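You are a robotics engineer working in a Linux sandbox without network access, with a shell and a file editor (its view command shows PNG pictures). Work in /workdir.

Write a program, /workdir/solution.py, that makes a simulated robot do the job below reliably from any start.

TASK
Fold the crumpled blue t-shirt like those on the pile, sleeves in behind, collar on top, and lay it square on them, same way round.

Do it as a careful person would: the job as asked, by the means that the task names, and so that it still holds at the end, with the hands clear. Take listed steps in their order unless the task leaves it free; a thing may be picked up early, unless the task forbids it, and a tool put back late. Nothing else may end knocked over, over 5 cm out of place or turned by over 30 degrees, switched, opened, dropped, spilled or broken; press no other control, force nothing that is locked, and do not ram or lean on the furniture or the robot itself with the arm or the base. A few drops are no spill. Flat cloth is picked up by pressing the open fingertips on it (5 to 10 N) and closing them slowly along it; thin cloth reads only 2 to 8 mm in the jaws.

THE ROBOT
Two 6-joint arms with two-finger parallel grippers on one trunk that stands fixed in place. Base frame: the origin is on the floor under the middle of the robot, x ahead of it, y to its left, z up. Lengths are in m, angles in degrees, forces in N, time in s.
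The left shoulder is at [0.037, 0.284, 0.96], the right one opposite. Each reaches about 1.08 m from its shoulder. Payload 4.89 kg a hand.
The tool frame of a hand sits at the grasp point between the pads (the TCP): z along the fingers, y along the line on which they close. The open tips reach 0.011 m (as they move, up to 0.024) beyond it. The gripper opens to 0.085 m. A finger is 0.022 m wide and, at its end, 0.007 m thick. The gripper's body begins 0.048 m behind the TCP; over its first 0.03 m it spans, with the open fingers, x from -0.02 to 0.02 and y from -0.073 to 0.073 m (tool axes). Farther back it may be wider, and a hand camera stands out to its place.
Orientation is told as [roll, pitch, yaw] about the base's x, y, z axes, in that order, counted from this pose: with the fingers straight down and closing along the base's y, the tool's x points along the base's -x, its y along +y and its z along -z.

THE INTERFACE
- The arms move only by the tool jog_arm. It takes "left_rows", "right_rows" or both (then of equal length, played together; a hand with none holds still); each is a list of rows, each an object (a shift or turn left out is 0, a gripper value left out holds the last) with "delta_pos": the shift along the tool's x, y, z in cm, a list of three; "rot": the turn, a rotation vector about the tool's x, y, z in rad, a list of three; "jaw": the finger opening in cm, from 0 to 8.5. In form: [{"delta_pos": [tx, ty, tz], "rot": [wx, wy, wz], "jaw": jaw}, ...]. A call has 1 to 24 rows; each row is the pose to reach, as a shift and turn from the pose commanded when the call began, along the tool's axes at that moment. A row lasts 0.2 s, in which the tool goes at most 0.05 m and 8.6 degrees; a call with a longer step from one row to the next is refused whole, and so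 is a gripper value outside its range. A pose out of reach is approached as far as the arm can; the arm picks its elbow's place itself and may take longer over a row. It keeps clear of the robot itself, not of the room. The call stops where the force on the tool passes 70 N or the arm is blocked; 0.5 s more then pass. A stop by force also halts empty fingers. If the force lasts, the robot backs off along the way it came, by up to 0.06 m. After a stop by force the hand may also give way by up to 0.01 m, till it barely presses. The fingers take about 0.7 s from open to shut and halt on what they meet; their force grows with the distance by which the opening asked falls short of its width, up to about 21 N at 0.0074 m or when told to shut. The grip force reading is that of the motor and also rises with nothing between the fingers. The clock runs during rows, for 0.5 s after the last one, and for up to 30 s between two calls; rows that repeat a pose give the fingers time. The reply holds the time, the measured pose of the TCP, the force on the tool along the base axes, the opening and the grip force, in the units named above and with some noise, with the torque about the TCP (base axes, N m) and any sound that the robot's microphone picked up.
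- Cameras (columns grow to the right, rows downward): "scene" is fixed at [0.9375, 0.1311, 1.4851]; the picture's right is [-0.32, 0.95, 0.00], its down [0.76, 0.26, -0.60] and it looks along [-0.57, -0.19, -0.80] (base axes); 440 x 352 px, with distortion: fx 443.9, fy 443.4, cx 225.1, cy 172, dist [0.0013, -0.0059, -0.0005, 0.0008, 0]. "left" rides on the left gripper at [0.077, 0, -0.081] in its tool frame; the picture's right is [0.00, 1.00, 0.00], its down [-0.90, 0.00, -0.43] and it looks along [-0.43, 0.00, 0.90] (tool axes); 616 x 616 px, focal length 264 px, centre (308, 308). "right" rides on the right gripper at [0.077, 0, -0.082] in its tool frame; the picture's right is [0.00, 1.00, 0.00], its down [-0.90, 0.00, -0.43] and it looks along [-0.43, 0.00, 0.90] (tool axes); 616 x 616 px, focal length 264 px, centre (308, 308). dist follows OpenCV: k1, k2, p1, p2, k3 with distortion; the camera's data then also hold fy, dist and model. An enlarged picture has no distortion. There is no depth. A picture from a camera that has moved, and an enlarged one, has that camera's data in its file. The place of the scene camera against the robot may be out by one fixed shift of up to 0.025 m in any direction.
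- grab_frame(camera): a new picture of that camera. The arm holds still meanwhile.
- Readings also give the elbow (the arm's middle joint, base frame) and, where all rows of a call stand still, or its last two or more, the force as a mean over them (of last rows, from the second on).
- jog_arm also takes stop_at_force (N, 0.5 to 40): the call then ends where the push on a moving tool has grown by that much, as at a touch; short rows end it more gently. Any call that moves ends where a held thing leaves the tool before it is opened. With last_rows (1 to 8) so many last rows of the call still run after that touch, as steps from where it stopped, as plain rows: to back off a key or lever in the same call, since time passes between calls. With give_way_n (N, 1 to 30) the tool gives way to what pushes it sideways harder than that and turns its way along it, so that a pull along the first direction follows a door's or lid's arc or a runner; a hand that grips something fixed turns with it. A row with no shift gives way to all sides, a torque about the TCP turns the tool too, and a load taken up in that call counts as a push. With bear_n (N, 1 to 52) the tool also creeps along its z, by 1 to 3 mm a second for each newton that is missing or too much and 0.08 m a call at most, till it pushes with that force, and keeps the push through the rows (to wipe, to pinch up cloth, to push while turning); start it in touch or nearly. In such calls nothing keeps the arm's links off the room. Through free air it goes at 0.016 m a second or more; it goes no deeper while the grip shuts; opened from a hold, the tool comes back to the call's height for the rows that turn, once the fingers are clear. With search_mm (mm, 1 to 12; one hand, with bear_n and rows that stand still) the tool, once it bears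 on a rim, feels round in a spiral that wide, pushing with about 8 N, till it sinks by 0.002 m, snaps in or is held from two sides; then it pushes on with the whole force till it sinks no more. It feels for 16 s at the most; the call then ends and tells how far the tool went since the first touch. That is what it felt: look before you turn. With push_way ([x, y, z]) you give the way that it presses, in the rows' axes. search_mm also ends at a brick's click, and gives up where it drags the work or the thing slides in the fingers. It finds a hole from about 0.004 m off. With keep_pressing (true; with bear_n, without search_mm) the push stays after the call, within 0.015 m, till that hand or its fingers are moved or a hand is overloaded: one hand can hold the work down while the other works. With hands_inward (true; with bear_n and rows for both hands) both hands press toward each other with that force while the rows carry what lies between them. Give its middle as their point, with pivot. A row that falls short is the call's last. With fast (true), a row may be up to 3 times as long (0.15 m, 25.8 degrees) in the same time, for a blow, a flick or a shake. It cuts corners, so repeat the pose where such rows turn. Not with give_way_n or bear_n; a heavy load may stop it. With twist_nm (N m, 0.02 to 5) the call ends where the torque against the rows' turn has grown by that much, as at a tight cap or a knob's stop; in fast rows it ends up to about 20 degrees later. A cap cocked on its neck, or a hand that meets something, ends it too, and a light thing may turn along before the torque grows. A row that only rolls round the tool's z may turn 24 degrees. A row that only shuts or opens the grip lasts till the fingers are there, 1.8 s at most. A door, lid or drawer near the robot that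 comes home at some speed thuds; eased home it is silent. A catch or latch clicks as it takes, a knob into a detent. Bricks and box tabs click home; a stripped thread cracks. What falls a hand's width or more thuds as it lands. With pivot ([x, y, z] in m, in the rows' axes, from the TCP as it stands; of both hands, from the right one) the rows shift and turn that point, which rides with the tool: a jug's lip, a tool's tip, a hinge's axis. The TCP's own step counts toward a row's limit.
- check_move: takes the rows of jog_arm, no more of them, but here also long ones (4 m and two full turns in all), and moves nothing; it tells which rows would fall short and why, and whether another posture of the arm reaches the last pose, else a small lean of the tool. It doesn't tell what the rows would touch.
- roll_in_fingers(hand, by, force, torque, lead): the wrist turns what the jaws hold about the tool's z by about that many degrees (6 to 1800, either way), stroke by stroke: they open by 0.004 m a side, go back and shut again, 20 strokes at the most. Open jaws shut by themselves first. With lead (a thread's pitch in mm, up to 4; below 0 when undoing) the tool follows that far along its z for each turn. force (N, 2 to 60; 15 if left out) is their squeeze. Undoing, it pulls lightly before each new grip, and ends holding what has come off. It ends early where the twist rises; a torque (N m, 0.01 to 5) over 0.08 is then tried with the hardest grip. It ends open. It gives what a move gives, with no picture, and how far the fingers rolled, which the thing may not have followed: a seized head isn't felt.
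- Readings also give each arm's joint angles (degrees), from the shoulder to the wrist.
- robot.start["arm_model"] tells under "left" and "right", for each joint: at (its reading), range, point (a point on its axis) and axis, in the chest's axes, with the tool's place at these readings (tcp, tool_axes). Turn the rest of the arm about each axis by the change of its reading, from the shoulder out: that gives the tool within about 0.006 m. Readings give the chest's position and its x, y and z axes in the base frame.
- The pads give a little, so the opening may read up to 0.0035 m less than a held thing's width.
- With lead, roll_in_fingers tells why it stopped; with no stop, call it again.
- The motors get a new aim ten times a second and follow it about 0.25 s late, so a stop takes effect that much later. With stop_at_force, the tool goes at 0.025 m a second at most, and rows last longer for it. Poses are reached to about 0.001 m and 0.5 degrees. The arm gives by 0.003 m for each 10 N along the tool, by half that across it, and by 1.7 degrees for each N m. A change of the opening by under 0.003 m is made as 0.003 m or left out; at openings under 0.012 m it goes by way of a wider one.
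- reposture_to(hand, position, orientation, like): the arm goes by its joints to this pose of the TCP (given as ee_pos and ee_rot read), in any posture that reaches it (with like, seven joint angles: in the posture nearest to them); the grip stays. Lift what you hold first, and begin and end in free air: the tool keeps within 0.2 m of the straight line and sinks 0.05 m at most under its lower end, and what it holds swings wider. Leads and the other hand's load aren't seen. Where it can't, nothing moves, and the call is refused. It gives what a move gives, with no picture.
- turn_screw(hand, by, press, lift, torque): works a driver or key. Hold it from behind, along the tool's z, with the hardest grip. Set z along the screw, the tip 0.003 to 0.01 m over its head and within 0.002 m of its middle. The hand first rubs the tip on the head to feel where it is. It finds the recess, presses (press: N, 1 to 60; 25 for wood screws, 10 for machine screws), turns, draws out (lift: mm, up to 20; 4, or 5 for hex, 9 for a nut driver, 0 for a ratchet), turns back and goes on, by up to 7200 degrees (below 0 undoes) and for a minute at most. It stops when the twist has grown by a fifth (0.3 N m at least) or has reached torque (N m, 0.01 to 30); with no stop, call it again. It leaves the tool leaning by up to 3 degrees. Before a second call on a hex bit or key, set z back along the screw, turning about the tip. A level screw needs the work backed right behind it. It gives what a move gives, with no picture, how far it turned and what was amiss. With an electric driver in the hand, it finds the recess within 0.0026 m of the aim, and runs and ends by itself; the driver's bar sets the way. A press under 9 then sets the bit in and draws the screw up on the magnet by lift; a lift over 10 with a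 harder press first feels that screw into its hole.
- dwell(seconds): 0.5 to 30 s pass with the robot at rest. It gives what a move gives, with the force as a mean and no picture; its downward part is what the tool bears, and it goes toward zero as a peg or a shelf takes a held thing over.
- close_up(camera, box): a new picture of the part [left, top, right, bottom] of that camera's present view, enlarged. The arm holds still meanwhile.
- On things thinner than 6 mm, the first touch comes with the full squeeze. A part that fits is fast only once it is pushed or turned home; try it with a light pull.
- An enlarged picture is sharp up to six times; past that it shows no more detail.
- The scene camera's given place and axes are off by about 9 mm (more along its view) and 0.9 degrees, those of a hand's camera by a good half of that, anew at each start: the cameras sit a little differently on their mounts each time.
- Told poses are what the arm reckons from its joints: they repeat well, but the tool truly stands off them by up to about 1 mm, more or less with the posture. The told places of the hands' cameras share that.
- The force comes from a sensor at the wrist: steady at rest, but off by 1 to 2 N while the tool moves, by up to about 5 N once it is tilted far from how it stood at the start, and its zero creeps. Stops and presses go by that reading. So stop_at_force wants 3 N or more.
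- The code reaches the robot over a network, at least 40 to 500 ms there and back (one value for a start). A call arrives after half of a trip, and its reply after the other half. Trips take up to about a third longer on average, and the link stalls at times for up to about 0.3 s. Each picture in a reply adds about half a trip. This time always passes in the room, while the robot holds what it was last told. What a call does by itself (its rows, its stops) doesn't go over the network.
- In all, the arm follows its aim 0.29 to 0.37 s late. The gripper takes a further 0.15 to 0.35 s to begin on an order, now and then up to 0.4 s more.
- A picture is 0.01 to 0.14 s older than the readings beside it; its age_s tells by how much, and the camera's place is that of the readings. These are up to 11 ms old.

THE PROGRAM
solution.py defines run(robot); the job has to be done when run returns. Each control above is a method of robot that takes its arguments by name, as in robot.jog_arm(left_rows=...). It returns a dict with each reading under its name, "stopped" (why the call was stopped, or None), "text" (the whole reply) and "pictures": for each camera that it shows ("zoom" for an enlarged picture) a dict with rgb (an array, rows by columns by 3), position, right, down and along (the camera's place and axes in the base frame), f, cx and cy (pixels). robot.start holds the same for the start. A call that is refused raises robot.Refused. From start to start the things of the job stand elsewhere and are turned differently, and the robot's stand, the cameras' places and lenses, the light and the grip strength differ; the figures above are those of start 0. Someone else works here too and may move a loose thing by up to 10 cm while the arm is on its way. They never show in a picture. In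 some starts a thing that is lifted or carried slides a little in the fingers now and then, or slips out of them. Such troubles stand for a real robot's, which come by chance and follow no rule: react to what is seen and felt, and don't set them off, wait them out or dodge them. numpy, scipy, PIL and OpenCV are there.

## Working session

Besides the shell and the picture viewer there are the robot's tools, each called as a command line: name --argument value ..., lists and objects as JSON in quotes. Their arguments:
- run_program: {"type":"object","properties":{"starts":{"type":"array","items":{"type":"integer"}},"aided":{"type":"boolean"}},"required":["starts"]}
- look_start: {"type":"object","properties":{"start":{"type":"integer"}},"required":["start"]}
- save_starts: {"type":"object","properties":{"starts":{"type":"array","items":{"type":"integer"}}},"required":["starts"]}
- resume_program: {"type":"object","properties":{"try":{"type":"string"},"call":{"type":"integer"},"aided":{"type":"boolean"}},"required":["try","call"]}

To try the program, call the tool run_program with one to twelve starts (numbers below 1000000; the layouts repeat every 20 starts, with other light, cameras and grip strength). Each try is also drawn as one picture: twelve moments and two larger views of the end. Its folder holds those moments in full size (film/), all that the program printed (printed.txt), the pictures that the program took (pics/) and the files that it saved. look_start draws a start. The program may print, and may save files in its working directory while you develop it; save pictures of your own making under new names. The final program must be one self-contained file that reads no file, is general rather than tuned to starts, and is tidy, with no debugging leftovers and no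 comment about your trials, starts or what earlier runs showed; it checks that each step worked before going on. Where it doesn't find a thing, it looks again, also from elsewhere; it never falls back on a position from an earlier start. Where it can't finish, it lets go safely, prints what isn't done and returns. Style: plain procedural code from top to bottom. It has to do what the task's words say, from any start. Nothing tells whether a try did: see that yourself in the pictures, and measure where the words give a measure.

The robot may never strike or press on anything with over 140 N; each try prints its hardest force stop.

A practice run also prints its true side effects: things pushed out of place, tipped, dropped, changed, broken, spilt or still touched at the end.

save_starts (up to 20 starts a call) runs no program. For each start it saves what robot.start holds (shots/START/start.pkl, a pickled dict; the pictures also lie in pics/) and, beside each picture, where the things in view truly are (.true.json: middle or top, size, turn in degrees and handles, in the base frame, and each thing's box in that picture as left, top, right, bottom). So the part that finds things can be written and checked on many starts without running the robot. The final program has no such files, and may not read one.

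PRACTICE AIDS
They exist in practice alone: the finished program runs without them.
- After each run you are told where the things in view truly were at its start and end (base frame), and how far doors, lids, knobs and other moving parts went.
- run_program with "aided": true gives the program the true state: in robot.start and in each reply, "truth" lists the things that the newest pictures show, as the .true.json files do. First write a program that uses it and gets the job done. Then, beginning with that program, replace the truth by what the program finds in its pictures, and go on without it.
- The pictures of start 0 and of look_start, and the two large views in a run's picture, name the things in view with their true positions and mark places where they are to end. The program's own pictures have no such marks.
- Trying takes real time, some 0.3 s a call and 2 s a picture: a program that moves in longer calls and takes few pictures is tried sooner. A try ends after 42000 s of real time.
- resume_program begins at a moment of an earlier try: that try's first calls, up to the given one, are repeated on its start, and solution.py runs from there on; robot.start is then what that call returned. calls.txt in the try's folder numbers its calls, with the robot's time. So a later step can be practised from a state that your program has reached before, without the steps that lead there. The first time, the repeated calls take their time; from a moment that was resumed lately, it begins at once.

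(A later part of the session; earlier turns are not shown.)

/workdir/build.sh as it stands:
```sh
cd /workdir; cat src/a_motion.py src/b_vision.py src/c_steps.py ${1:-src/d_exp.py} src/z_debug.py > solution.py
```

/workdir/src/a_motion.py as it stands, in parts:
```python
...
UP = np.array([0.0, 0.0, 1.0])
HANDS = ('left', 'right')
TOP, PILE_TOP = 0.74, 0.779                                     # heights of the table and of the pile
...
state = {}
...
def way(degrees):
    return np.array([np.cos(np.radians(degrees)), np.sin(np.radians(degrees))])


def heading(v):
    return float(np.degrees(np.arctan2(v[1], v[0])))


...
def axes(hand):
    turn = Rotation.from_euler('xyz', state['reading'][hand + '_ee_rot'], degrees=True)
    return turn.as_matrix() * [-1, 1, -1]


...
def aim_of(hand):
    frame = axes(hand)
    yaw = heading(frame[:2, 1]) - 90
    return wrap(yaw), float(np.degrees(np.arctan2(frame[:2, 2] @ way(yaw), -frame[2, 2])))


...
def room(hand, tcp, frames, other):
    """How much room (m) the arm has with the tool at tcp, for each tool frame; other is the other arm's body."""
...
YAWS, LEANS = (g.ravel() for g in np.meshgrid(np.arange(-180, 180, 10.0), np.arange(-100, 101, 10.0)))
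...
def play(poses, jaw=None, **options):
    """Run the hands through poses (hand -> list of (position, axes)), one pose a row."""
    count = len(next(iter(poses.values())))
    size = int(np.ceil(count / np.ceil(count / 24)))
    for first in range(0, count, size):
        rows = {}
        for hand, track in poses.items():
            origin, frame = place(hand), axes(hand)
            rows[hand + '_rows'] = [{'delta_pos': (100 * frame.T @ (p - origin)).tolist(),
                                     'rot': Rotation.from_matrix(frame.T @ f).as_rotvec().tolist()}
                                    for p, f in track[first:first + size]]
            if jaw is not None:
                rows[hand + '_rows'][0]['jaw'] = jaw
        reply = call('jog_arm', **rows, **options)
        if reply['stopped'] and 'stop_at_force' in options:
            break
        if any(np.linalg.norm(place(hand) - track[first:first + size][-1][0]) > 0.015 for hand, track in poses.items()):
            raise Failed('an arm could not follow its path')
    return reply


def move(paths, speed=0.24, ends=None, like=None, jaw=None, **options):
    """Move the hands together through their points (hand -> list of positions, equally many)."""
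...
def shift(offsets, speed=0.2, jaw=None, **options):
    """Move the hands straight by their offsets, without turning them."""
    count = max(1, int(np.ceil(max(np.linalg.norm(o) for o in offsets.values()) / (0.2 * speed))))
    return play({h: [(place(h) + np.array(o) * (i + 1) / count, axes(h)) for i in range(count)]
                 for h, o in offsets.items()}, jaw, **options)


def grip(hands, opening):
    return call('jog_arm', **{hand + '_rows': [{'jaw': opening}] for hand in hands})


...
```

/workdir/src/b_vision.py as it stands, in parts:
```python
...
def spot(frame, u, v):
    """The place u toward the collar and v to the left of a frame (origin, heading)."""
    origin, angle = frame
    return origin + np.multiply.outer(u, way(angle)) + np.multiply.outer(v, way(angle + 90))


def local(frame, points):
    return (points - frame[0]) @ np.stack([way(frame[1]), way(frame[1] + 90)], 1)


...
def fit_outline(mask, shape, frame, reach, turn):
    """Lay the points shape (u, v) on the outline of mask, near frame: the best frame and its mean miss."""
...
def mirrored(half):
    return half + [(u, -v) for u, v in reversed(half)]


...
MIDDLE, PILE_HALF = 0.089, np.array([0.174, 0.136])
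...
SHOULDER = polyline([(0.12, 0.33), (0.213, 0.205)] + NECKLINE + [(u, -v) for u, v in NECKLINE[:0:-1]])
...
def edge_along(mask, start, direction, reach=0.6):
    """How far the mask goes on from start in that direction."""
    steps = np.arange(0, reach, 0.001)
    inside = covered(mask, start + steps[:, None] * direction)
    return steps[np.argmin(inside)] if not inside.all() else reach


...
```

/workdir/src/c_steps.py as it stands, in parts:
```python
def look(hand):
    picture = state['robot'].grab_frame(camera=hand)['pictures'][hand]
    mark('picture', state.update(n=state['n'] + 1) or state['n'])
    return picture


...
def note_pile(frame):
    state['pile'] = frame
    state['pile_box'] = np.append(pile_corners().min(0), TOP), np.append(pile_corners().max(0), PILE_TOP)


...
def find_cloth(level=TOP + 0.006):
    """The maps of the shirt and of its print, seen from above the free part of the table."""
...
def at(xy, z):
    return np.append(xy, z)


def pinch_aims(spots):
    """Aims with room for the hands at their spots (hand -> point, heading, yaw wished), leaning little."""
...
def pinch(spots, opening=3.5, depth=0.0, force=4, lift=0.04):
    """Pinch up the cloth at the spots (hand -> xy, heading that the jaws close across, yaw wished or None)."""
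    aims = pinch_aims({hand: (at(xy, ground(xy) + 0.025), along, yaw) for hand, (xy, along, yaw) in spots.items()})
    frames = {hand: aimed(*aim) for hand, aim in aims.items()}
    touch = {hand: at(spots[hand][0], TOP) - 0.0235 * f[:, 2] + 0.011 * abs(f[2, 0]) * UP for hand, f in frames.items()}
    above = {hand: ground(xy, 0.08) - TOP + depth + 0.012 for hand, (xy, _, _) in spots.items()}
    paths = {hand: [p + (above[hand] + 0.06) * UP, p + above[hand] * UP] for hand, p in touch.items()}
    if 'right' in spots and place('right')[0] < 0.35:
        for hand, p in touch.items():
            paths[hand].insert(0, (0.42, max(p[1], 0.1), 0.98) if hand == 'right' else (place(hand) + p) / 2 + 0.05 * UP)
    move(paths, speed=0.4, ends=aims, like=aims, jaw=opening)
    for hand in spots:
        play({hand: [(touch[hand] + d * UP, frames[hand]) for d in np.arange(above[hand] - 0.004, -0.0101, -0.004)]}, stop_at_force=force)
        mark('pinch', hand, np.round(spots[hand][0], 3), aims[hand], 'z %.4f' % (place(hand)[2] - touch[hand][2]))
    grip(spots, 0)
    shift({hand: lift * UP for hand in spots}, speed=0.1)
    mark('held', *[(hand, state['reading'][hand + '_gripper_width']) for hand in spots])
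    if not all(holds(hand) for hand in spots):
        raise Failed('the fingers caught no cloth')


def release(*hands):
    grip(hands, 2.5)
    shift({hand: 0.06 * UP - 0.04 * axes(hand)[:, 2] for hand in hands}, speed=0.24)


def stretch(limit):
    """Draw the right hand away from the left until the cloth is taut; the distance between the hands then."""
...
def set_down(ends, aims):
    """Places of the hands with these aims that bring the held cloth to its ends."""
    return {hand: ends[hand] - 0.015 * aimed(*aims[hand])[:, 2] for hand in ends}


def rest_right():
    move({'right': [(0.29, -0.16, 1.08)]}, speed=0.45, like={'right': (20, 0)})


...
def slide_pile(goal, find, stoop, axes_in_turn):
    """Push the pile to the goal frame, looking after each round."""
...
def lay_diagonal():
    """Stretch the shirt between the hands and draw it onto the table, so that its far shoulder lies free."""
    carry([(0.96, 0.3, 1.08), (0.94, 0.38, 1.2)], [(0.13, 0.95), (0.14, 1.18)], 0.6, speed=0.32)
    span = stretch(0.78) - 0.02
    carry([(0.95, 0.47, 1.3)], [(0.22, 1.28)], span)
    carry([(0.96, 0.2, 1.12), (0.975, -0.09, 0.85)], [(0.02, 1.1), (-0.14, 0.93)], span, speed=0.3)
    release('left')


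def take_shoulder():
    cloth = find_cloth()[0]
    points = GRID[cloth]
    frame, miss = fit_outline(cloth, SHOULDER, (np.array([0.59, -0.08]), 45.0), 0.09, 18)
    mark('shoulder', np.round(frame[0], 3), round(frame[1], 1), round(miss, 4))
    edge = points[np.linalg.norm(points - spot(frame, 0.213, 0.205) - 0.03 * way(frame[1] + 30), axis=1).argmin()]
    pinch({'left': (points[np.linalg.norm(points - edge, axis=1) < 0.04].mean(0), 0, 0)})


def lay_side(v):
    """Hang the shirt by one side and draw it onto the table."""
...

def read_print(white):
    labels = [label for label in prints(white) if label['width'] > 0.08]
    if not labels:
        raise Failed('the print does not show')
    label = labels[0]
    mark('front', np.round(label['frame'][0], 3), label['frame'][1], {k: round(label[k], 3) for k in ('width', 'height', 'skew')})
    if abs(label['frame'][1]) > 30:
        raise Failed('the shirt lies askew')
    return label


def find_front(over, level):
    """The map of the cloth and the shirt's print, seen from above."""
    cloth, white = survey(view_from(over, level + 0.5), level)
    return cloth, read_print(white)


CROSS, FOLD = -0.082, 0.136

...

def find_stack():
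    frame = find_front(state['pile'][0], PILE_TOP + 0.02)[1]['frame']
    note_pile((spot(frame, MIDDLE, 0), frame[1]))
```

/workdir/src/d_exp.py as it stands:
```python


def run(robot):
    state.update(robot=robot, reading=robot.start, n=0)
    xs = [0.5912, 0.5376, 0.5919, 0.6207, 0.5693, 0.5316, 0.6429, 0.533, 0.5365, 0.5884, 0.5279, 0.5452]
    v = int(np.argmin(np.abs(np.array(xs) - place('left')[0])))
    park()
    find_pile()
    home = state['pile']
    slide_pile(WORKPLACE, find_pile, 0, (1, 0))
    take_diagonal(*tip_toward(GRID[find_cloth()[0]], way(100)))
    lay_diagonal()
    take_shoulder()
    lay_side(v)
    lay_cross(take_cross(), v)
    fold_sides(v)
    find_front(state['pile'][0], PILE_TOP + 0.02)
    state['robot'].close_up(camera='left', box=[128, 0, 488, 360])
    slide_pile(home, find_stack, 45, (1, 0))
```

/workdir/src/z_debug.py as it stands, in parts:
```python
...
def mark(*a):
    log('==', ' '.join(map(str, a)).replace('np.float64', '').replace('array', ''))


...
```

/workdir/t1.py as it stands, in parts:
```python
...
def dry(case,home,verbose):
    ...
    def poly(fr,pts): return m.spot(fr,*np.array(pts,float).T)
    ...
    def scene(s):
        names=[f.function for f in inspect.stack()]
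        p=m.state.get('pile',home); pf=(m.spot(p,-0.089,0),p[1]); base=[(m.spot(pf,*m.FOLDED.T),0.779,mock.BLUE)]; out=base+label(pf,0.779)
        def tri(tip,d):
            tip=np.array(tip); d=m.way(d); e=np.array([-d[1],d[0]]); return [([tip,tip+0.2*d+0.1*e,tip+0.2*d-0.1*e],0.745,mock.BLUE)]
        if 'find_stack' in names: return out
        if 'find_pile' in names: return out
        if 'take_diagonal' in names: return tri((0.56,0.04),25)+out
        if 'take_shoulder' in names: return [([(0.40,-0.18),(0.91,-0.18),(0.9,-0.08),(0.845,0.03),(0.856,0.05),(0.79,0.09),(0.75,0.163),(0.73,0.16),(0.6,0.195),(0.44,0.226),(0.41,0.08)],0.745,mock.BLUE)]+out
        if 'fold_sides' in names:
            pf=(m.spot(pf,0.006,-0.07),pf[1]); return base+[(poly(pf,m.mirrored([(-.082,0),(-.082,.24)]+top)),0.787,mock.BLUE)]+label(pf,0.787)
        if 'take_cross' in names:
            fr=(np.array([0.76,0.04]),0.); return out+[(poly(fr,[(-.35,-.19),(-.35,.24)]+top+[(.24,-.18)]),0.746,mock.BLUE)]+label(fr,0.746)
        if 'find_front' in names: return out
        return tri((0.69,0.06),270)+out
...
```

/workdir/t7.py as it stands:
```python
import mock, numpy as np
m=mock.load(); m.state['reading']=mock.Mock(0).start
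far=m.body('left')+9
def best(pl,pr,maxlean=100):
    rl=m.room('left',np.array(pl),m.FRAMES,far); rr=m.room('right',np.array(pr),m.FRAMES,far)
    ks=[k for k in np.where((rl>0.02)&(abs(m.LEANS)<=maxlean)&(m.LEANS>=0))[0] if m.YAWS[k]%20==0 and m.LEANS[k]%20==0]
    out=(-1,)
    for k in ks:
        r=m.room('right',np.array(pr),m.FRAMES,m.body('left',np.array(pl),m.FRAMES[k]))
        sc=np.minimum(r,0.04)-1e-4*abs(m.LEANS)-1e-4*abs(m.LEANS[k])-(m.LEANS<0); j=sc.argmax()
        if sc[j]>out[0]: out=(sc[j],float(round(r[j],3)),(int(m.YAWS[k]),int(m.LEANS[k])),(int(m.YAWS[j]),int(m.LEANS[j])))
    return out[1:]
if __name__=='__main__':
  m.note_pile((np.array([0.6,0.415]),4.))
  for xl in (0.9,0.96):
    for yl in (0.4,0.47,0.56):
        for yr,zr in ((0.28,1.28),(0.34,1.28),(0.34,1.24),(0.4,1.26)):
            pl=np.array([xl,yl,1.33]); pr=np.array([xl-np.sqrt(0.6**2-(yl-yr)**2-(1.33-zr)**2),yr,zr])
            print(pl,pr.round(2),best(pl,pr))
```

View /workdir/v/b.jpg

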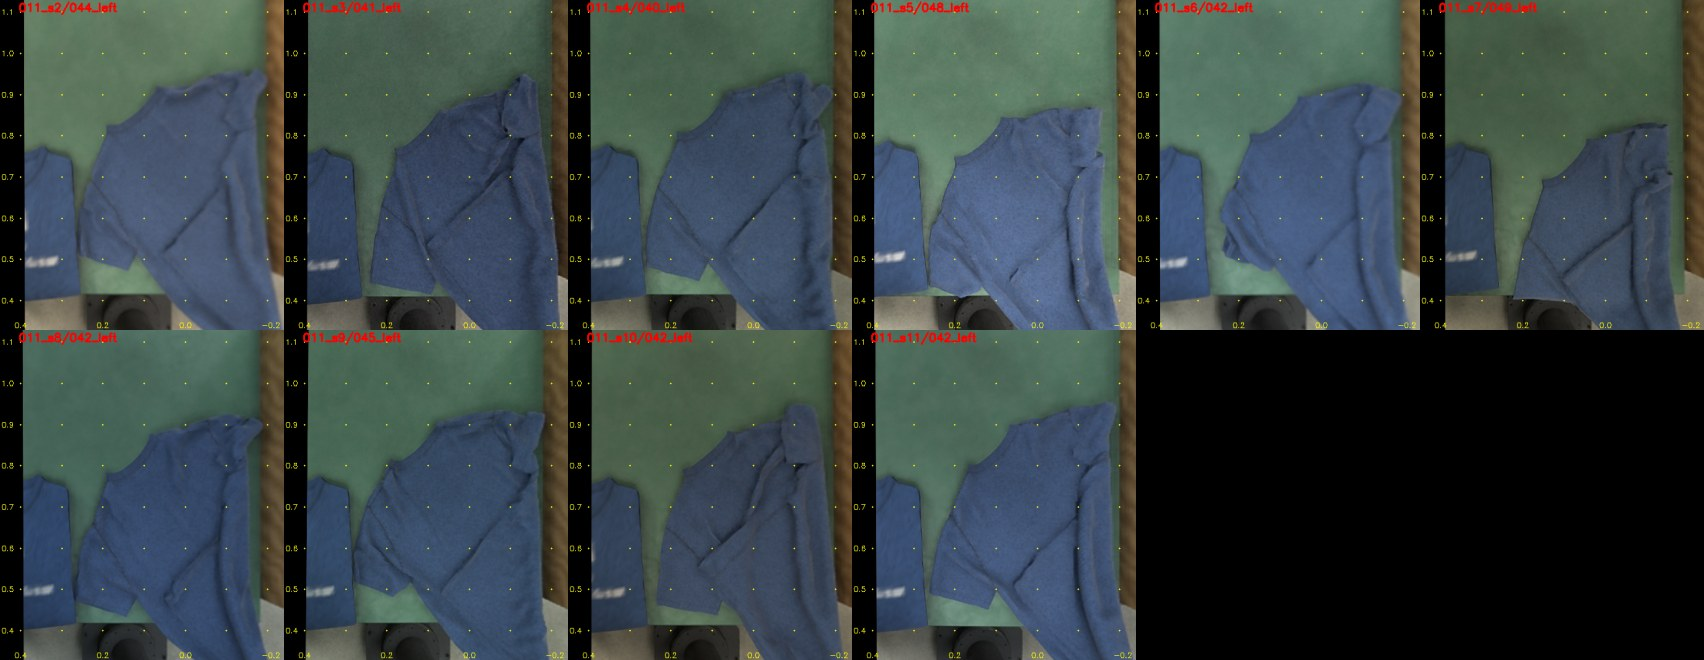

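```bash
cd /workdir && grep -h '== shoulder' runs/011_start*/log.txt; cat > t10.py <<'E'
from t7 import *
m.note_pile((np.array([0.6,0.415]),4.))
for name,pl,pr in (('Q pinch',(0.92,-0.05,0.765),(0.63,0.21,0.8)),('Q pinch',(0.92,-0.05,0.765),(0.58,0.0,0.86)),('Q pinch',(0.92,-0.05,0.765),(0.58,0.05,0.82)),('Q pinch',(0.92,-0.05,0.765),(0.55,-0.06,0.85)),
  ('lift',(0.92,0.1,1.25),(0.55,0.05,1.25)),('rot',(0.7,0.38,1.38),(0.48,0.07,1.38)),('hang',(0.36,0.53,1.36),(0.36,0.13,1.36)),('hang',(0.36,0.53,1.2),(0.36,0.13,1.2)),('mid',(0.55,0.53,0.95),(0.55,0.13,0.95)),
  ('end',(0.79,0.53,0.81),(0.79,0.13,0.81)),('end',(0.82,0.53,0.81),(0.82,0.13,0.81)),('P2 top',(0.73,0.53,1.4),(0.73,0.13,1.4)),('P2 top',(0.76,0.53,1.4),(0.76,0.13,1.4)),('P2 turn',(0.38,0.53,1.09),(0.38,0.13,1.09))):
    print(name,pl,pr,best(pl,pr))
for p in ((0.63,0.21),(0.66,0.21),(0.70,0.21),(0.74,0.15)):
    r=m.room('right',m.at(p,0.765),m.FRAMES,far); ok=r>0.02; print(p,abs(m.LEANS[ok]).min() if ok.any() else None)
E
python3 -W ignore t10.py
```

```text
== shoulder [ 0.655 -0.082] 45.6 0.0036
== shoulder [ 0.65  -0.067] 43.2 0.004
== shoulder [ 0.675 -0.057] 43.8 0.0051
== shoulder [ 0.639 -0.076] 46.8 0.0043
== shoulder [ 0.654 -0.058] 42.6 0.0038
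== shoulder [ 0.608 -0.052] 45.0 0.0049
== shoulder [ 0.65  -0.071] 42.6 0.0054
== shoulder [ 0.549 -0.097] 44.4 0.0035
== shoulder [ 0.638 -0.056] 45.0 0.0043
== shoulder [ 0.647 -0.034] 39.0 0.0059
Q pinch (0.92, -0.05, 0.765) (0.63, 0.21, 0.8) (0.028, (-40, 40), (0, 60))
Q pinch (0.92, -0.05, 0.765) (0.58, 0.0, 0.86) (0.047, (-60, 40), (-10, 70))
Q pinch (0.92, -0.05, 0.765) (0.58, 0.05, 0.82) (0.038, (-60, 40), (0, 60))
Q pinch (0.92, -0.05, 0.765) (0.55, -0.06, 0.85) (0.046, (-60, 20), (20, 60))
lift (0.92, 0.1, 1.25) (0.55, 0.05, 1.25) (0.079, (-40, 40), (-180, 0))
rot (0.7, 0.38, 1.38) (0.48, 0.07, 1.38) (0.058, (-60, 20), (0, 20))
hang (0.36, 0.53, 1.36) (0.36, 0.13, 1.36) (0.047, (-180, 0), (10, 10))
hang (0.36, 0.53, 1.2) (0.36, 0.13, 1.2) (0.156, (-180, 0), (-180, 0))
mid (0.55, 0.53, 0.95) (0.55, 0.13, 0.95) (0.041, (-180, 0), (-110, 10))
end (0.79, 0.53, 0.81) (0.79, 0.13, 0.81) (0.016, (-180, 0), (-40, 70))
end (0.82, 0.53, 0.81) (0.82, 0.13, 0.81) (0.004, (-180, 0), (-30, 70))
P2 top (0.73, 0.53, 1.4) (0.73, 0.13, 1.4) (0.04, (0, 20), (40, 50))
P2 top (0.76, 0.53, 1.4) (0.76, 0.13, 1.4) (0.04, (-40, 40), (0, 90))
P2 turn (0.38, 0.53, 1.09) (0.38, 0.13, 1.09) (0.109, (-180, 0), (-180, 0))
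(0.63, 0.21) 0.0
(0.66, 0.21) 10.0
(0.7, 0.21) 30.0
(0.74, 0.15) 50.0
```

```bash
cd /workdir && cp src/c_steps.py src/c_steps_011.py && python3 - <<'E'
s=open('src/c_steps.py').read()
s=s.replace("""    grip(spots, 0)
    shift({hand: lift * UP""","""    grip(spots, 0)
    for again in (0, 0, 1.2, 0.8):
        weak = [hand for hand in spots if state['reading'][hand + '_gripper_force'] < 17]
        mark('grip', again, *[(hand, state['reading'][hand + '_gripper_width'], state['reading'][hand + '_gripper_force']) for hand in spots])
        if not weak:
            break
        if again:
            grip(weak, again)
        grip(weak, 0)
    shift({hand: lift * UP""")
s=s.replace("(hand, state['reading'][hand + '_gripper_width']) for hand in spots])\n    if not all","(hand, state['reading'][hand + '_gripper_width'], state['reading'][hand + '_gripper_force']) for hand in spots])\n    if not all")
s=s.replace("""(0.975, -0.09, 0.85)], [(0.02, 1.1), (-0.14, 0.93)], span, speed=0.3)
    release('left')""","""(0.975, -0.1, 0.795)], [(0.02, 1.1), (-0.14, 0.88)], span, speed=0.3)
    release(*HANDS)""")
a,b=s.index("def take_shoulder():"),s.index("def read_print(")
s=s[:a]+'''def take_shoulders():
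    """Pinch both shoulders of the shirt that lies face down, the near one with the right hand."""
    cloth = find_cloth()[0]
    frame, miss = fit_outline(cloth, SHOULDER, (np.array([0.63, -0.07]), 45.0), 0.09, 18)
    mark('shoulder', np.round(frame[0], 3), round(frame[1], 1), round(miss, 4))
    ends = [spot(frame, 0.14 + min(0.095, edge_along(cloth, spot(frame, 0.14, v), way(frame[1]))) - 0.018, v) for v in (0.19, -0.19)]
    pinch({'right': (ends[0], frame[1] + 75, -40)}, opening=3)
    move({'right': [at(ends[0] + (-0.02, -0.1), 0.84)]}, ends={'right': (0, 60)})
    pinch({'left': (ends[1], frame[1] + 105, -40)}, opening=3)


def across(u, z, span):
    """Places of the hands side by side over the pile, a little to its right."""
    return {hand: at(spot(state['pile'], u, side * span / 2 - 0.075), z) for hand, side in zip(HANDS, (1, -1))}


def follow(stations, **options):
    move({hand: [station[hand] for station in stations] for hand in HANDS}, **options)


def lay_front(v):
    """Hang the shirt by its shoulders before the table and draw it over the edge, face up."""
    like = {'left': (40, 0), 'right': (10, 40)}
    turn = [{'left': (0.88, 0.03, 1.08), 'right': (0.57, 0.07, 1.08)}, {'left': (0.8, 0.3, 1.38), 'right': (0.55, 0.1, 1.38)}]
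    if v >= 9:
        follow(turn + [across(0.08, 1.41, 0.33)], speed=0.3, like=like)
        span = stretch(0.45) - 0.01
        follow([across(0.16, 1.41, span)], like=like)
        look('scene')
        follow([across(0.1, 1.36, span), across(-0.215, 1.095, span), across(-0.15, 1.095, span)], speed=0.18, like=like)
        look('scene')
        follow([across(0.13, 0.825, span)], speed=0.18, like=like)
    else:
        follow(turn + [across(-0.12, 1.4, 0.33), across(-0.25, 1.33, 0.33)], speed=0.3, like=like)
        span = stretch(0.45) - 0.01
        look('scene')
        follow([across(-0.24, 1.12, span), across(-0.05, 0.92, span), across(0.175, 0.83, span)], like=like)
    release(*HANDS)
    rest_right()


'''+s[b:]
a,b=s.index("CROSS, FOLD ="),s.index("def find_stack(")
s=s[:a]+'''CROSS, FOLD = -0.078, 0.136


def take_cross():
    """Take both ends of the cross fold."""
    cloth, label = find_front(spot(state['pile'], -0.02, -0.05), PILE_TOP)
    frame = label['frame']
    right = min(0.2, edge_along(cloth, spot(frame, CROSS, -0.08), way(frame[1] - 90)) + 0.08 - 0.02)
    left = min(0.19, PILE_HALF[1] - 0.018 - local(state['pile'], frame[0])[1])
    mark('sides', left, right)
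    pinch({'left': (spot(frame, CROSS, left), frame[1] + 90, -90), 'right': (spot(frame, CROSS, -right), frame[1] + 90, 70)}, opening=3, depth=0.005)
    return {'left': left, 'right': -right}


def lay_cross(sides, v):
    """Hang the shirt by its cross fold and lay it on the pile, over its own lower part."""
    pile, like = state['pile'], {'left': (-90, 0), 'right': (50, 40)}
    near = -PILE_HALF[0] + 0.02

    def places(u, z, slack=0.0):
        return {hand: at(spot(pile, near + u, side - np.sign(side) * slack - 0.07), PILE_TOP + z) for hand, side in sides.items()}

    follow([places(0.1, 0.15, 0.01), places(0.2, 0.39, 0.02)], like=like)
    span = stretch(sides['left'] - sides['right'] + 0.05) - 0.008
    sides = {'left': sides['left'], 'right': sides['left'] - span}
    follow([places(0.38, 0.4)], speed=0.18, like=like)
    look('scene')
    aims = pinch_aims({hand: (p, like[hand][0], like[hand][0]) for hand, p in places(0, 0.04).items()})
    follow([places(0.31, 0.335), places(0.05, 0.04), set_down(places(0.004, 0.016), aims)], speed=0.18, ends=aims, like=like)
    release(*HANDS)
    rest_right()


def fold_sides(v):
    """Hang the shirt by its left fold line and lay it on the pile over its right side, both sleeves behind."""
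    pile = state['pile']
    label = find_front(spot(pile, -0.07, -0.03), PILE_TOP + 0.008)[1]
    frame = label['frame'][0], (label['frame'][1] + pile[1]) / 2
    stations = {'left': (0.165, 0.15, 0.18)[v % 3], 'right': max(CROSS + 0.018, local(frame, spot(pile, -PILE_HALF[0] + 0.027, 0.07))[0])}
    pinch({'left': (spot(frame, stations['left'], FOLD), frame[1] + 90 * (v % 3 == 2), -150),
           'right': (spot(frame, stations['right'], FOLD), frame[1] + 90, 80)}, opening={'left': (3.5, 3.5, 5)[v % 3], 'right': 3.2}, depth=0.012, force=6, lift=0.03)
    like = {'left': aim_of('left'), 'right': (80, 60)}

    def places(side, z):
        return {hand: at(spot(pile, u - CROSS - PILE_HALF[0] + 0.008, side), PILE_TOP + z) for hand, u in stations.items()}

    follow([places(0.0, 0.2), places(-0.04, 0.5), places(0.085, 0.52)], like=like)
    look('scene')
    turn = 2 * FOLD + 0.01
    follow([places(0.02, 0.47), places(-FOLD - 0.05, turn), places(-FOLD + 0.02, turn)], speed=0.16, like=like)
    look('scene')
    aims = pinch_aims({hand: (p, heading(axes(hand)[:2, 1]) + 90, aim_of(hand)[0]) for hand, p in places(FOLD, 0.05).items()})
    follow([set_down(places(FOLD - 0.04, 0.055), aims), set_down(places(FOLD, 0.025), aims)], speed=0.16, ends=aims, like=like)
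    release(*HANDS)
    rest_right()


'''+s[b:]
open('src/c_steps.py','w').write(s)
s=open('src/a_motion.py').read()
s=s.replace("rows[hand + '_rows'][0]['jaw'] = jaw","rows[hand + '_rows'][0]['jaw'] = jaw[hand] if isinstance(jaw, dict) else jaw")
open('src/a_motion.py','w').write(s)
s=open('src/d_exp.py').read()
s=s.replace("""    take_shoulder()
    lay_side(v)
    lay_cross(take_cross(), v)
""","""    take_shoulders()
    lay_front(v)
    if v < 9:
        lay_cross(take_cross(), v)
""").replace("    slide_pile(home, find_stack, 45, (1, 0))\n","")
open('src/d_exp.py','w').write(s)
s=open('t1.py').read()
s=s.replace("'take_shoulder' in names: return [([(0.40,-0.18),(0.91,-0.18),(0.9,-0.08),(0.845,0.03),(0.856,0.05),(0.79,0.09),(0.75,0.163),(0.73,0.16),(0.6,0.195),(0.44,0.226),(0.41,0.08)],0.745,mock.BLUE)]+out",
"'take_shoulders' in names: return [(poly((np.array([0.66,-0.06]),44.),[(-.2,0.05),(-.2,.24)]+m.mirrored(top)[:-3]+[(0.15,-0.25)]),0.745,mock.BLUE)]+out")
s=s.replace("fr=(np.array([0.76,0.04]),0.); return out+[(poly(fr,[(-.35,-.19),(-.35,.24)]+top+[(.24,-.18)]),0.746,mock.BLUE)]+label(fr,0.746)","fr=(m.spot(p,-0.025,-0.075),p[1]); return base+[(poly(fr,m.mirrored([(-.16,0),(-.16,.22)]+top)),0.78,mock.BLUE)]+label(fr,0.78)")
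open('t1.py','w').write(s)
E
sh build.sh;  python3 -W ignore t1.py 1 2 9 4| sed -n '27,200p' | grep -v '== grip\|== held'
```

```text
31 t=68 8 l[0.68 0.16 1.28](-90,11) 
33 t=71 12 r[0.67 0.23 0.82](-40,20) 
34 t=76 15 r[0.67 0.23 0.76](-40,20) 
35 t=78 1 r[0.67 0.23 0.76](-40,20) 
36 t=80 2 r[0.67 0.23 0.8 ](-40,20) 
37 t=83 10 r[0.65 0.12 0.84](0,60) 
ERR Failed('the cloth lies out of reach')
case 2 think 2 t 83
== pile [(([0.692, 0.551]), (3.0), (0.002))]
== push 1 -0.131 0.6 [273.   0.] 0.029
== push 0 -0.101 0.4 [364.   0.] 0.029
== pile [(([0.599, 0.415]), (4.0), (0.002))]
== pinch left [0.691 0.039] ((-80.0), (0.0)) z -0.0080
== pinch right [0.582 0.052] ((-10.0), (30.0)) z -0.0081
== span 0.708 None None
== shoulder [ 0.658 -0.056] 43.2 0.003
== pinch right [0.674 0.22 ] ((-40.0), (20.0)) z -0.0089
Traceback (most recent call last):
  File "/workdir/solution.py", line 774, in run
    _run(robot)
    ~~~~^^^^^^^
  File "/workdir/solution.py", line 728, in run
    take_shoulders()
    ~~~~~~~~~~~~~~^^
  File "/workdir/solution.py", line 606, in take_shoulders
    pinch({'left': (ends[1], frame[1] + 105, -40)}, opening=3)
    ~~~~~^^^^^^^^^^^^^^^^^^^^^^^^^^^^^^^^^^^^^^^^^^^^^^^^^^^^^
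  File "/workdir/solution.py", line 466, in pinch
    aims = pinch_aims({hand: (at(xy, ground(xy) + 0.025), along, yaw) for hand, (xy, along, yaw) in spots.items()})
  File "/workdir/solution.py", line 455, in pinch_aims
    raise Failed('the cloth lies out of reach')
sol.Failed: the cloth lies out of reach

ERR Failed('the cloth lies out of reach')
case 9 think 2 t 84
== pile [(([0.702, 0.516]), (-3.0), (0.002))]
== push 1 -0.106 3.6 [267.   0.] 0.029
== push 0 -0.101 3.2 [361.   0.] 0.029
== pile [(([0.6  , 0.407]), (3.6), (0.002))]
== pinch left [0.692 0.039] ((-80.0), (0.0)) z -0.0080
== pinch right [0.582 0.052] ((-10.0), (30.0)) z -0.0081
== span 0.708 None None
== shoulder [ 0.661 -0.058] 43.8 0.0035
== pinch right [0.675 0.219] ((-40.0), (20.0)) z -0.0089
Traceback (most recent call last):
  File "/workdir/solution.py", line 774, in run
    _run(robot)
    ~~~~^^^^^^^
  File "/workdir/solution.py", line 728, in run
    take_shoulders()
    ~~~~~~~~~~~~~~^^
  File "/workdir/solution.py", line 606, in take_shoulders
    pinch({'left': (ends[1], frame[1] + 105, -40)}, opening=3)
    ~~~~~^^^^^^^^^^^^^^^^^^^^^^^^^^^^^^^^^^^^^^^^^^^^^^^^^^^^^
  File "/workdir/solution.py", line 466, in pinch
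    aims = pinch_aims({hand: (at(xy, ground(xy) + 0.025), along, yaw) for hand, (xy, along, yaw) in spots.items()})
  File "/workdir/solution.py", line 455, in pinch_aims
    raise Failed('the cloth lies out of reach')
sol.Failed: the cloth lies out of reach

ERR Failed('the cloth lies out of reach')
case 4 think 3 t 90
== pile [(([0.691, 0.601]), (13.9), (0.002))]
== push 1 -0.159 -5.3 [284.   0.] 0.029
== push 0 -0.127 -4.2 [369.   0.] 0.029
== pile [(([0.597, 0.433]), (4.5), (0.002))]
== push 1 -0.018 -0.5 [274.   0.] 0.029
== pile [(([0.6  , 0.417]), (3.7), (0.002))]
== pinch left [0.691 0.04 ] ((-80.0), (0.0)) z -0.0080
== pinch right [0.582 0.052] ((-10.0), (30.0)) z -0.0081
== span 0.7 None None
== shoulder [ 0.658 -0.055] 43.2 0.003
== pinch right [0.674 0.221] ((-40.0), (20.0)) z -0.0089
Traceback (most recent call last):
  File "/workdir/solution.py", line 774, in run
    _run(robot)
    ~~~~^^^^^^^
  File "/workdir/solution.py", line 728, in run
    take_shoulders()
    ~~~~~~~~~~~~~~^^
  File "/workdir/solution.py", line 606, in take_shoulders
    pinch({'left': (ends[1], frame[1] + 105, -40)}, opening=3)
    ~~~~~^^^^^^^^^^^^^^^^^^^^^^^^^^^^^^^^^^^^^^^^^^^^^^^^^^^^^
  File "/workdir/solution.py", line 466, in pinch
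    aims = pinch_aims({hand: (at(xy, ground(xy) + 0.025), along, yaw) for hand, (xy, along, yaw) in spots.items()})
  File "/workdir/solution.py", line 455, in pinch_aims
    raise Failed('the cloth lies out of reach')
sol.Failed: the cloth lies out of reach
```

```bash
cd /workdir && ls && wc -l src/*.py && cat src/a_motion.py
```

```text
base.py
build.sh
exp.py
fling2d.py
kin.py
marks.sh
mock.py
mont.py
pair.py
pics
pk.py
plan.py
pv.py
runs
shots
solution.py
src
start0
t1.py
t10.py
t2.py
t3.py
t4.out
t4.py
t5.py
t6.py
t7.py
t8.py
t9.py
tl.py
util.py
v
  242 src/a_motion.py
  139 src/b_vision.py
  110 src/c_exp.py
  334 src/c_steps.py
  298 src/c_steps_008.py
  296 src/c_steps_010.py
  320 src/c_steps_011.py
   19 src/d_exp.py
   47 src/e_push.py
   51 src/z_debug.py
 1856 total
import numpy as np
import cv2
from scipy import ndimage
from scipy.spatial.transform import Rotation

UP = np.array([0.0, 0.0, 1.0])
HANDS = ('left', 'right')
TOP, PILE_TOP = 0.74, 0.779                                     # heights of the table and of the pile
TABLE = np.array([0.41, -0.2, 0.70]), np.array([1.21, 1.0, TOP])
PANEL = np.array([0.455, -0.25, 0]), np.array([1.23, -0.2, 1.30])
BASES = {'left': np.array([0.06, 0.42, 0.96]), 'right': np.array([0.06, -0.42, 0.96])}
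state = {}


class Failed(Exception):
    """A step could not be done."""


def unit(v):
    v = np.asarray(v, float)
    return v / np.linalg.norm(v, axis=-1, keepdims=True)


def way(degrees):
    return np.array([np.cos(np.radians(degrees)), np.sin(np.radians(degrees))])


def heading(v):
    return float(np.degrees(np.arctan2(v[1], v[0])))


def wrap(degrees, period=360):
    return (degrees + period / 2) % period - period / 2


# ---------------------------------------------------------------- the arms

def place(hand):
    return np.array(state['reading'][hand + '_ee_pos'], float)


def axes(hand):
    turn = Rotation.from_euler('xyz', state['reading'][hand + '_ee_rot'], degrees=True)
    return turn.as_matrix() * [-1, 1, -1]


def aimed(yaw, lean):
    """Tool axes with level jaws, the fingers leaning from straight down toward the heading yaw."""
    angles = np.stack(np.broadcast_arrays(0.0, -np.asarray(lean, float), yaw), -1)
    return Rotation.from_euler('xyz', angles, degrees=True).as_matrix() * [-1, 1, -1]


def aim_of(hand):
    frame = axes(hand)
    yaw = heading(frame[:2, 1]) - 90
    return wrap(yaw), float(np.degrees(np.arctan2(frame[:2, 2] @ way(yaw), -frame[2, 2])))


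def box_gap(points, low, high):
    return np.linalg.norm(np.maximum(np.maximum(low - points, points - high), 0), axis=-1)


def posture(hand, tcp, frames):
    """For each tool frame: balls that cover the arm (see RADII), its room to its own limits, and the wrist's roll."""
    side = 1 if hand == 'right' else -1
    base = BASES[hand]
    across, closing, fingers = frames[..., 0], frames[..., 1], frames[..., 2]
    wrist = tcp - 0.242 * fingers
    radius = np.linalg.norm((wrist - base)[:, :2], axis=1)
    swing = np.arctan2(wrist[:, 1] - base[1], wrist[:, 0] - base[0])
    swing -= side * np.arcsin(np.minimum(0.134 / radius, 1))
    ahead = np.stack([np.cos(swing), np.sin(swing), 0 * swing], 1)
    inward = side * np.cross(UP, ahead)
    link = np.cross(fingers, side * inward)
    bend = np.linalg.norm(link, axis=1)
    link /= bend[:, None] + 1e-9
    forearm = wrist - 0.1 * link - 0.127 * inward
    out, high = ((forearm - base) * ahead).sum(1), forearm[:, 2] - base[2]
    reach = np.hypot(out, high)
    fold = np.arccos(np.clip((reach ** 2 - 0.425 ** 2 - 0.392 ** 2) / (2 * 0.425 * 0.392), -1, 1))
    rise = np.arctan2(out, high) - np.arctan2(0.392 * np.sin(fold), 0.425 + 0.392 * np.cos(fold))
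    elbow = base + 0.425 * (np.sin(rise)[:, None] * ahead + np.cos(rise)[:, None] * UP)
    roll = np.arctan2((link * closing).sum(1), -(link * across).sum(1))
    balls = [base + (elbow - base) * t + 0.138 * inward for t in (0.55, 0.78)]
    balls += [elbow + t * inward for t in (0.165, 0.07, -0.03)]
    balls += [elbow + (forearm - elbow) * t for t in np.linspace(0.125, 1, 8)]
    balls += [forearm - 0.03 * inward, forearm + 0.06 * inward, wrist - 0.1 * link, wrist, tcp - 0.17 * fingers, tcp - 0.11 * fingers]
    balls += [tcp - 0.06 * fingers + s * closing for s in (-0.04, 0.04)] + [tcp - 0.09 * fingers + 0.075 * across, tcp + 0 * fingers]
    limits = [(0.816 - reach) * 2, (reach - 0.15) / 2, (radius - 0.17) / 2, (bend - 0.3) / 4, (np.radians(168) - abs(roll)) / 4]
    return np.stack(balls), np.min(limits, 0), roll


def body(hand, tcp=None, frame=None):
    return posture(hand, place(hand) if tcp is None else tcp, (axes(hand) if frame is None else frame)[None])[0][:, 0]


def room(hand, tcp, frames, other):
    """How much room (m) the arm has with the tool at tcp, for each tool frame; other is the other arm's body."""
    balls, limits, _ = posture(hand, np.asarray(tcp, float), frames)
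    radii = RADII[:, None]
    apart = (balls ** 2).sum(-1)[..., None] + (other ** 2).sum(-1) - 2 * balls @ other.T
    gaps = [limits, ((np.sqrt(np.abs(apart)) - RADII - BERTH).min(-1) - radii - BERTH[:, None]).min(0),
            (box_gap(balls, *PANEL) - radii).min(0),
            (box_gap(balls[5:-4], *STAND) - radii[5:-4]).min(0) - 0.03]
    for box in (TABLE, state.get('pile_box', TABLE)):
        gaps.append((box_gap(balls[:-1], *box) - radii[:-1]).min(0) + 0.01)
    return np.min(gaps, 0)


RADII = np.array([0.06] * 5 + [0.045] * 11 + [0.055, 0.045, 0.045] + [0.022] * 4)
BERTH = np.array([0.01, 0.01, 0.022] + [0.01] * 18 + [0.024, 0.01])      # extra room between the arms
STAND = np.array([-0.2, -0.6, 0.0]), np.array([0.17, 0.6, 0.8])
YAWS, LEANS = (g.ravel() for g in np.meshgrid(np.arange(-180, 180, 10.0), np.arange(-100, 101, 10.0)))
FRAMES = aimed(YAWS, LEANS)
OTHER = {'left': 'right', 'right': 'left'}


def turning(yaw, lean):
    return (wrap(YAWS[:, None] - yaw) ** 2 + (LEANS[:, None] - lean) ** 2) / 900


def stepping(yaw, lean):
    cost = turning(yaw, lean)
    return (cost + 30 * np.maximum(cost - 1.2, 0)).astype('f4')


STEPPING = stepping(YAWS, LEANS)


def crowding(hand, tcp, other):
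    return 40 * np.maximum(0.035 - room(hand, tcp, FRAMES, other), 0) ** 2 / 0.035 ** 2


def plan(hand, points, others, last=None, like=None):
    """The tool's (yaw, lean) at each point: turning little, with room, and ending at last if given."""
    cost, trail, rolled = np.zeros(1), [], posture(hand, place(hand), axes(hand)[None])[2]
    for point, other in zip(points, others):
        roll = posture(hand, point, FRAMES)[2].astype('f4')
        total = (STEPPING if trail else stepping(*aim_of(hand))) + cost.astype('f4')
        total[np.abs(roll[:, None] - rolled) > 2] += 3000
        trail.append(total.argmin(1))
        cost, rolled = total[np.arange(len(roll)), trail[-1]], roll
        cost = cost + crowding(hand, point, other) + 0.02 * (LEANS / 30) ** 2
        if like is not None:
            cost = cost + 0.3 * turning(*like)[:, 0]
    if last is not None:
        cost = cost + 5000 * turning(*last)[:, 0]
    chosen = [cost.argmin()]
    for back in reversed(trail[1:]):
        chosen.insert(0, back[chosen[0]])
    aims = [(YAWS[k], LEANS[k]) for k in chosen]
    return aims if last is None else aims[:-1] + [last]


def choose_aims(points, ends, like):
    """Plan the aims of one hand, or of both in turn from several first guesses until the arms have room."""
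    count, plans = len(next(iter(points.values()))), []
    for first, lean in (('left', 45), ('right', 80), ('left', 10), ('right', 45)) if len(points) == 2 else ((*points, 0),):
        second, aims = OTHER[first], {}
        bodies = {second: [body(second, p, aimed(heading(p - BASES[second]), lean)) for p in points[second]]
                  if second in points else [body(second)] * count}
        for hand in (first, second, first) if second in points else (first,):
            aims[hand] = plan(hand, points[hand], bodies[OTHER[hand]], ends.get(hand), like.get(hand))
            bodies[hand] = [body(hand, p, aimed(*aim)) for p, aim in zip(points[hand], aims[hand])]
        least = min(room(h, p, aimed(*aim)[None], b)[0] for h in aims for p, aim, b in zip(points[h], aims[h], bodies[OTHER[h]]))
        plans.append((least, aims))
        if least > 0.015:
            break
    least, aims = max(plans, key=lambda p: p[0])
    mark('tight', round(least, 3), len(plans)) if least < 0.01 else None
    return aims


def call(name, **arguments):
    reply = getattr(state['robot'], name)(**arguments)
    state['reading'] = reply
    trace(name, reply)
    if 'left the tool' in (reply['stopped'] or ''):
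        raise Failed('the cloth slipped out of the fingers')
    return reply


def play(poses, jaw=None, **options):
    """Run the hands through poses (hand -> list of (position, axes)), one pose a row."""
    count = len(next(iter(poses.values())))
    size = int(np.ceil(count / np.ceil(count / 24)))
    for first in range(0, count, size):
        rows = {}
        for hand, track in poses.items():
            origin, frame = place(hand), axes(hand)
            rows[hand + '_rows'] = [{'delta_pos': (100 * frame.T @ (p - origin)).tolist(),
                                     'rot': Rotation.from_matrix(frame.T @ f).as_rotvec().tolist()}
                                    for p, f in track[first:first + size]]
            if jaw is not None:
                rows[hand + '_rows'][0]['jaw'] = jaw[hand] if isinstance(jaw, dict) else jaw
        reply = call('jog_arm', **rows, **options)
        if reply['stopped'] and 'stop_at_force' in options:
            break
        if any(np.linalg.norm(place(hand) - track[first:first + size][-1][0]) > 0.015 for hand, track in poses.items()):
            raise Failed('an arm could not follow its path')
    return reply


def move(paths, speed=0.24, ends=None, like=None, jaw=None, **options):
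    """Move the hands together through their points (hand -> list of positions, equally many)."""
    corners = {h: np.vstack([place(h), np.array(p, float)]) for h, p in paths.items()}
    legs = np.max([np.linalg.norm(np.diff(c, axis=0), axis=1) for c in corners.values()], 0)
    pieces_of = np.ceil(legs / min(0.08, legs.sum() / (9 if ends else 4) + 1e-4) + 1e-6)
    marks = np.concatenate([[0]] + [i + np.arange(1, n + 1) / n for i, n in enumerate(pieces_of)])
    spots = {h: np.stack([np.interp(marks, np.arange(len(c)), c[:, k]) for k in range(3)], 1) for h, c in corners.items()}
    tracks = {}
    for hand, aims in choose_aims({h: s[1:] for h, s in spots.items()}, ends or {}, like or {}).items():
        aims = np.array([aim_of(hand)] + aims)
        aims[:, 0] = np.unwrap(aims[:, 0], period=360)
        tracks[hand] = np.hstack([spots[hand], aims])
    if speed > 0.25:
        options['fast'] = True
    needs = [np.maximum(np.linalg.norm(np.diff(t[:, :3], axis=0), axis=1) / (0.2 * speed),
                        np.linalg.norm(np.diff(t[:, 3:], axis=0), axis=1) / (14 if speed > 0.25 else 7.5)) for t in tracks.values()]
    clock = np.concatenate([[0], np.cumsum(np.max(needs, 0) + 1e-6)])
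    ticks = np.linspace(0, clock[-1], int(np.ceil(clock[-1])) + 1)[1:]
    poses = {}
    for hand, track in tracks.items():
        rows = np.stack([np.interp(ticks, clock, track[:, k]) for k in range(5)], 1)
        poses[hand] = list(zip(rows[:, :3], aimed(rows[:, 3], rows[:, 4])))
    return play(poses, jaw, **options)


def shift(offsets, speed=0.2, jaw=None, **options):
    """Move the hands straight by their offsets, without turning them."""
    count = max(1, int(np.ceil(max(np.linalg.norm(o) for o in offsets.values()) / (0.2 * speed))))
    return play({h: [(place(h) + np.array(o) * (i + 1) / count, axes(h)) for i in range(count)]
                 for h, o in offsets.items()}, jaw, **options)


def grip(hands, opening):
    return call('jog_arm', **{hand + '_rows': [{'jaw': opening}] for hand in hands})


def holds(hand):
    return state['reading'][hand + '_gripper_width'] > 0.001
```

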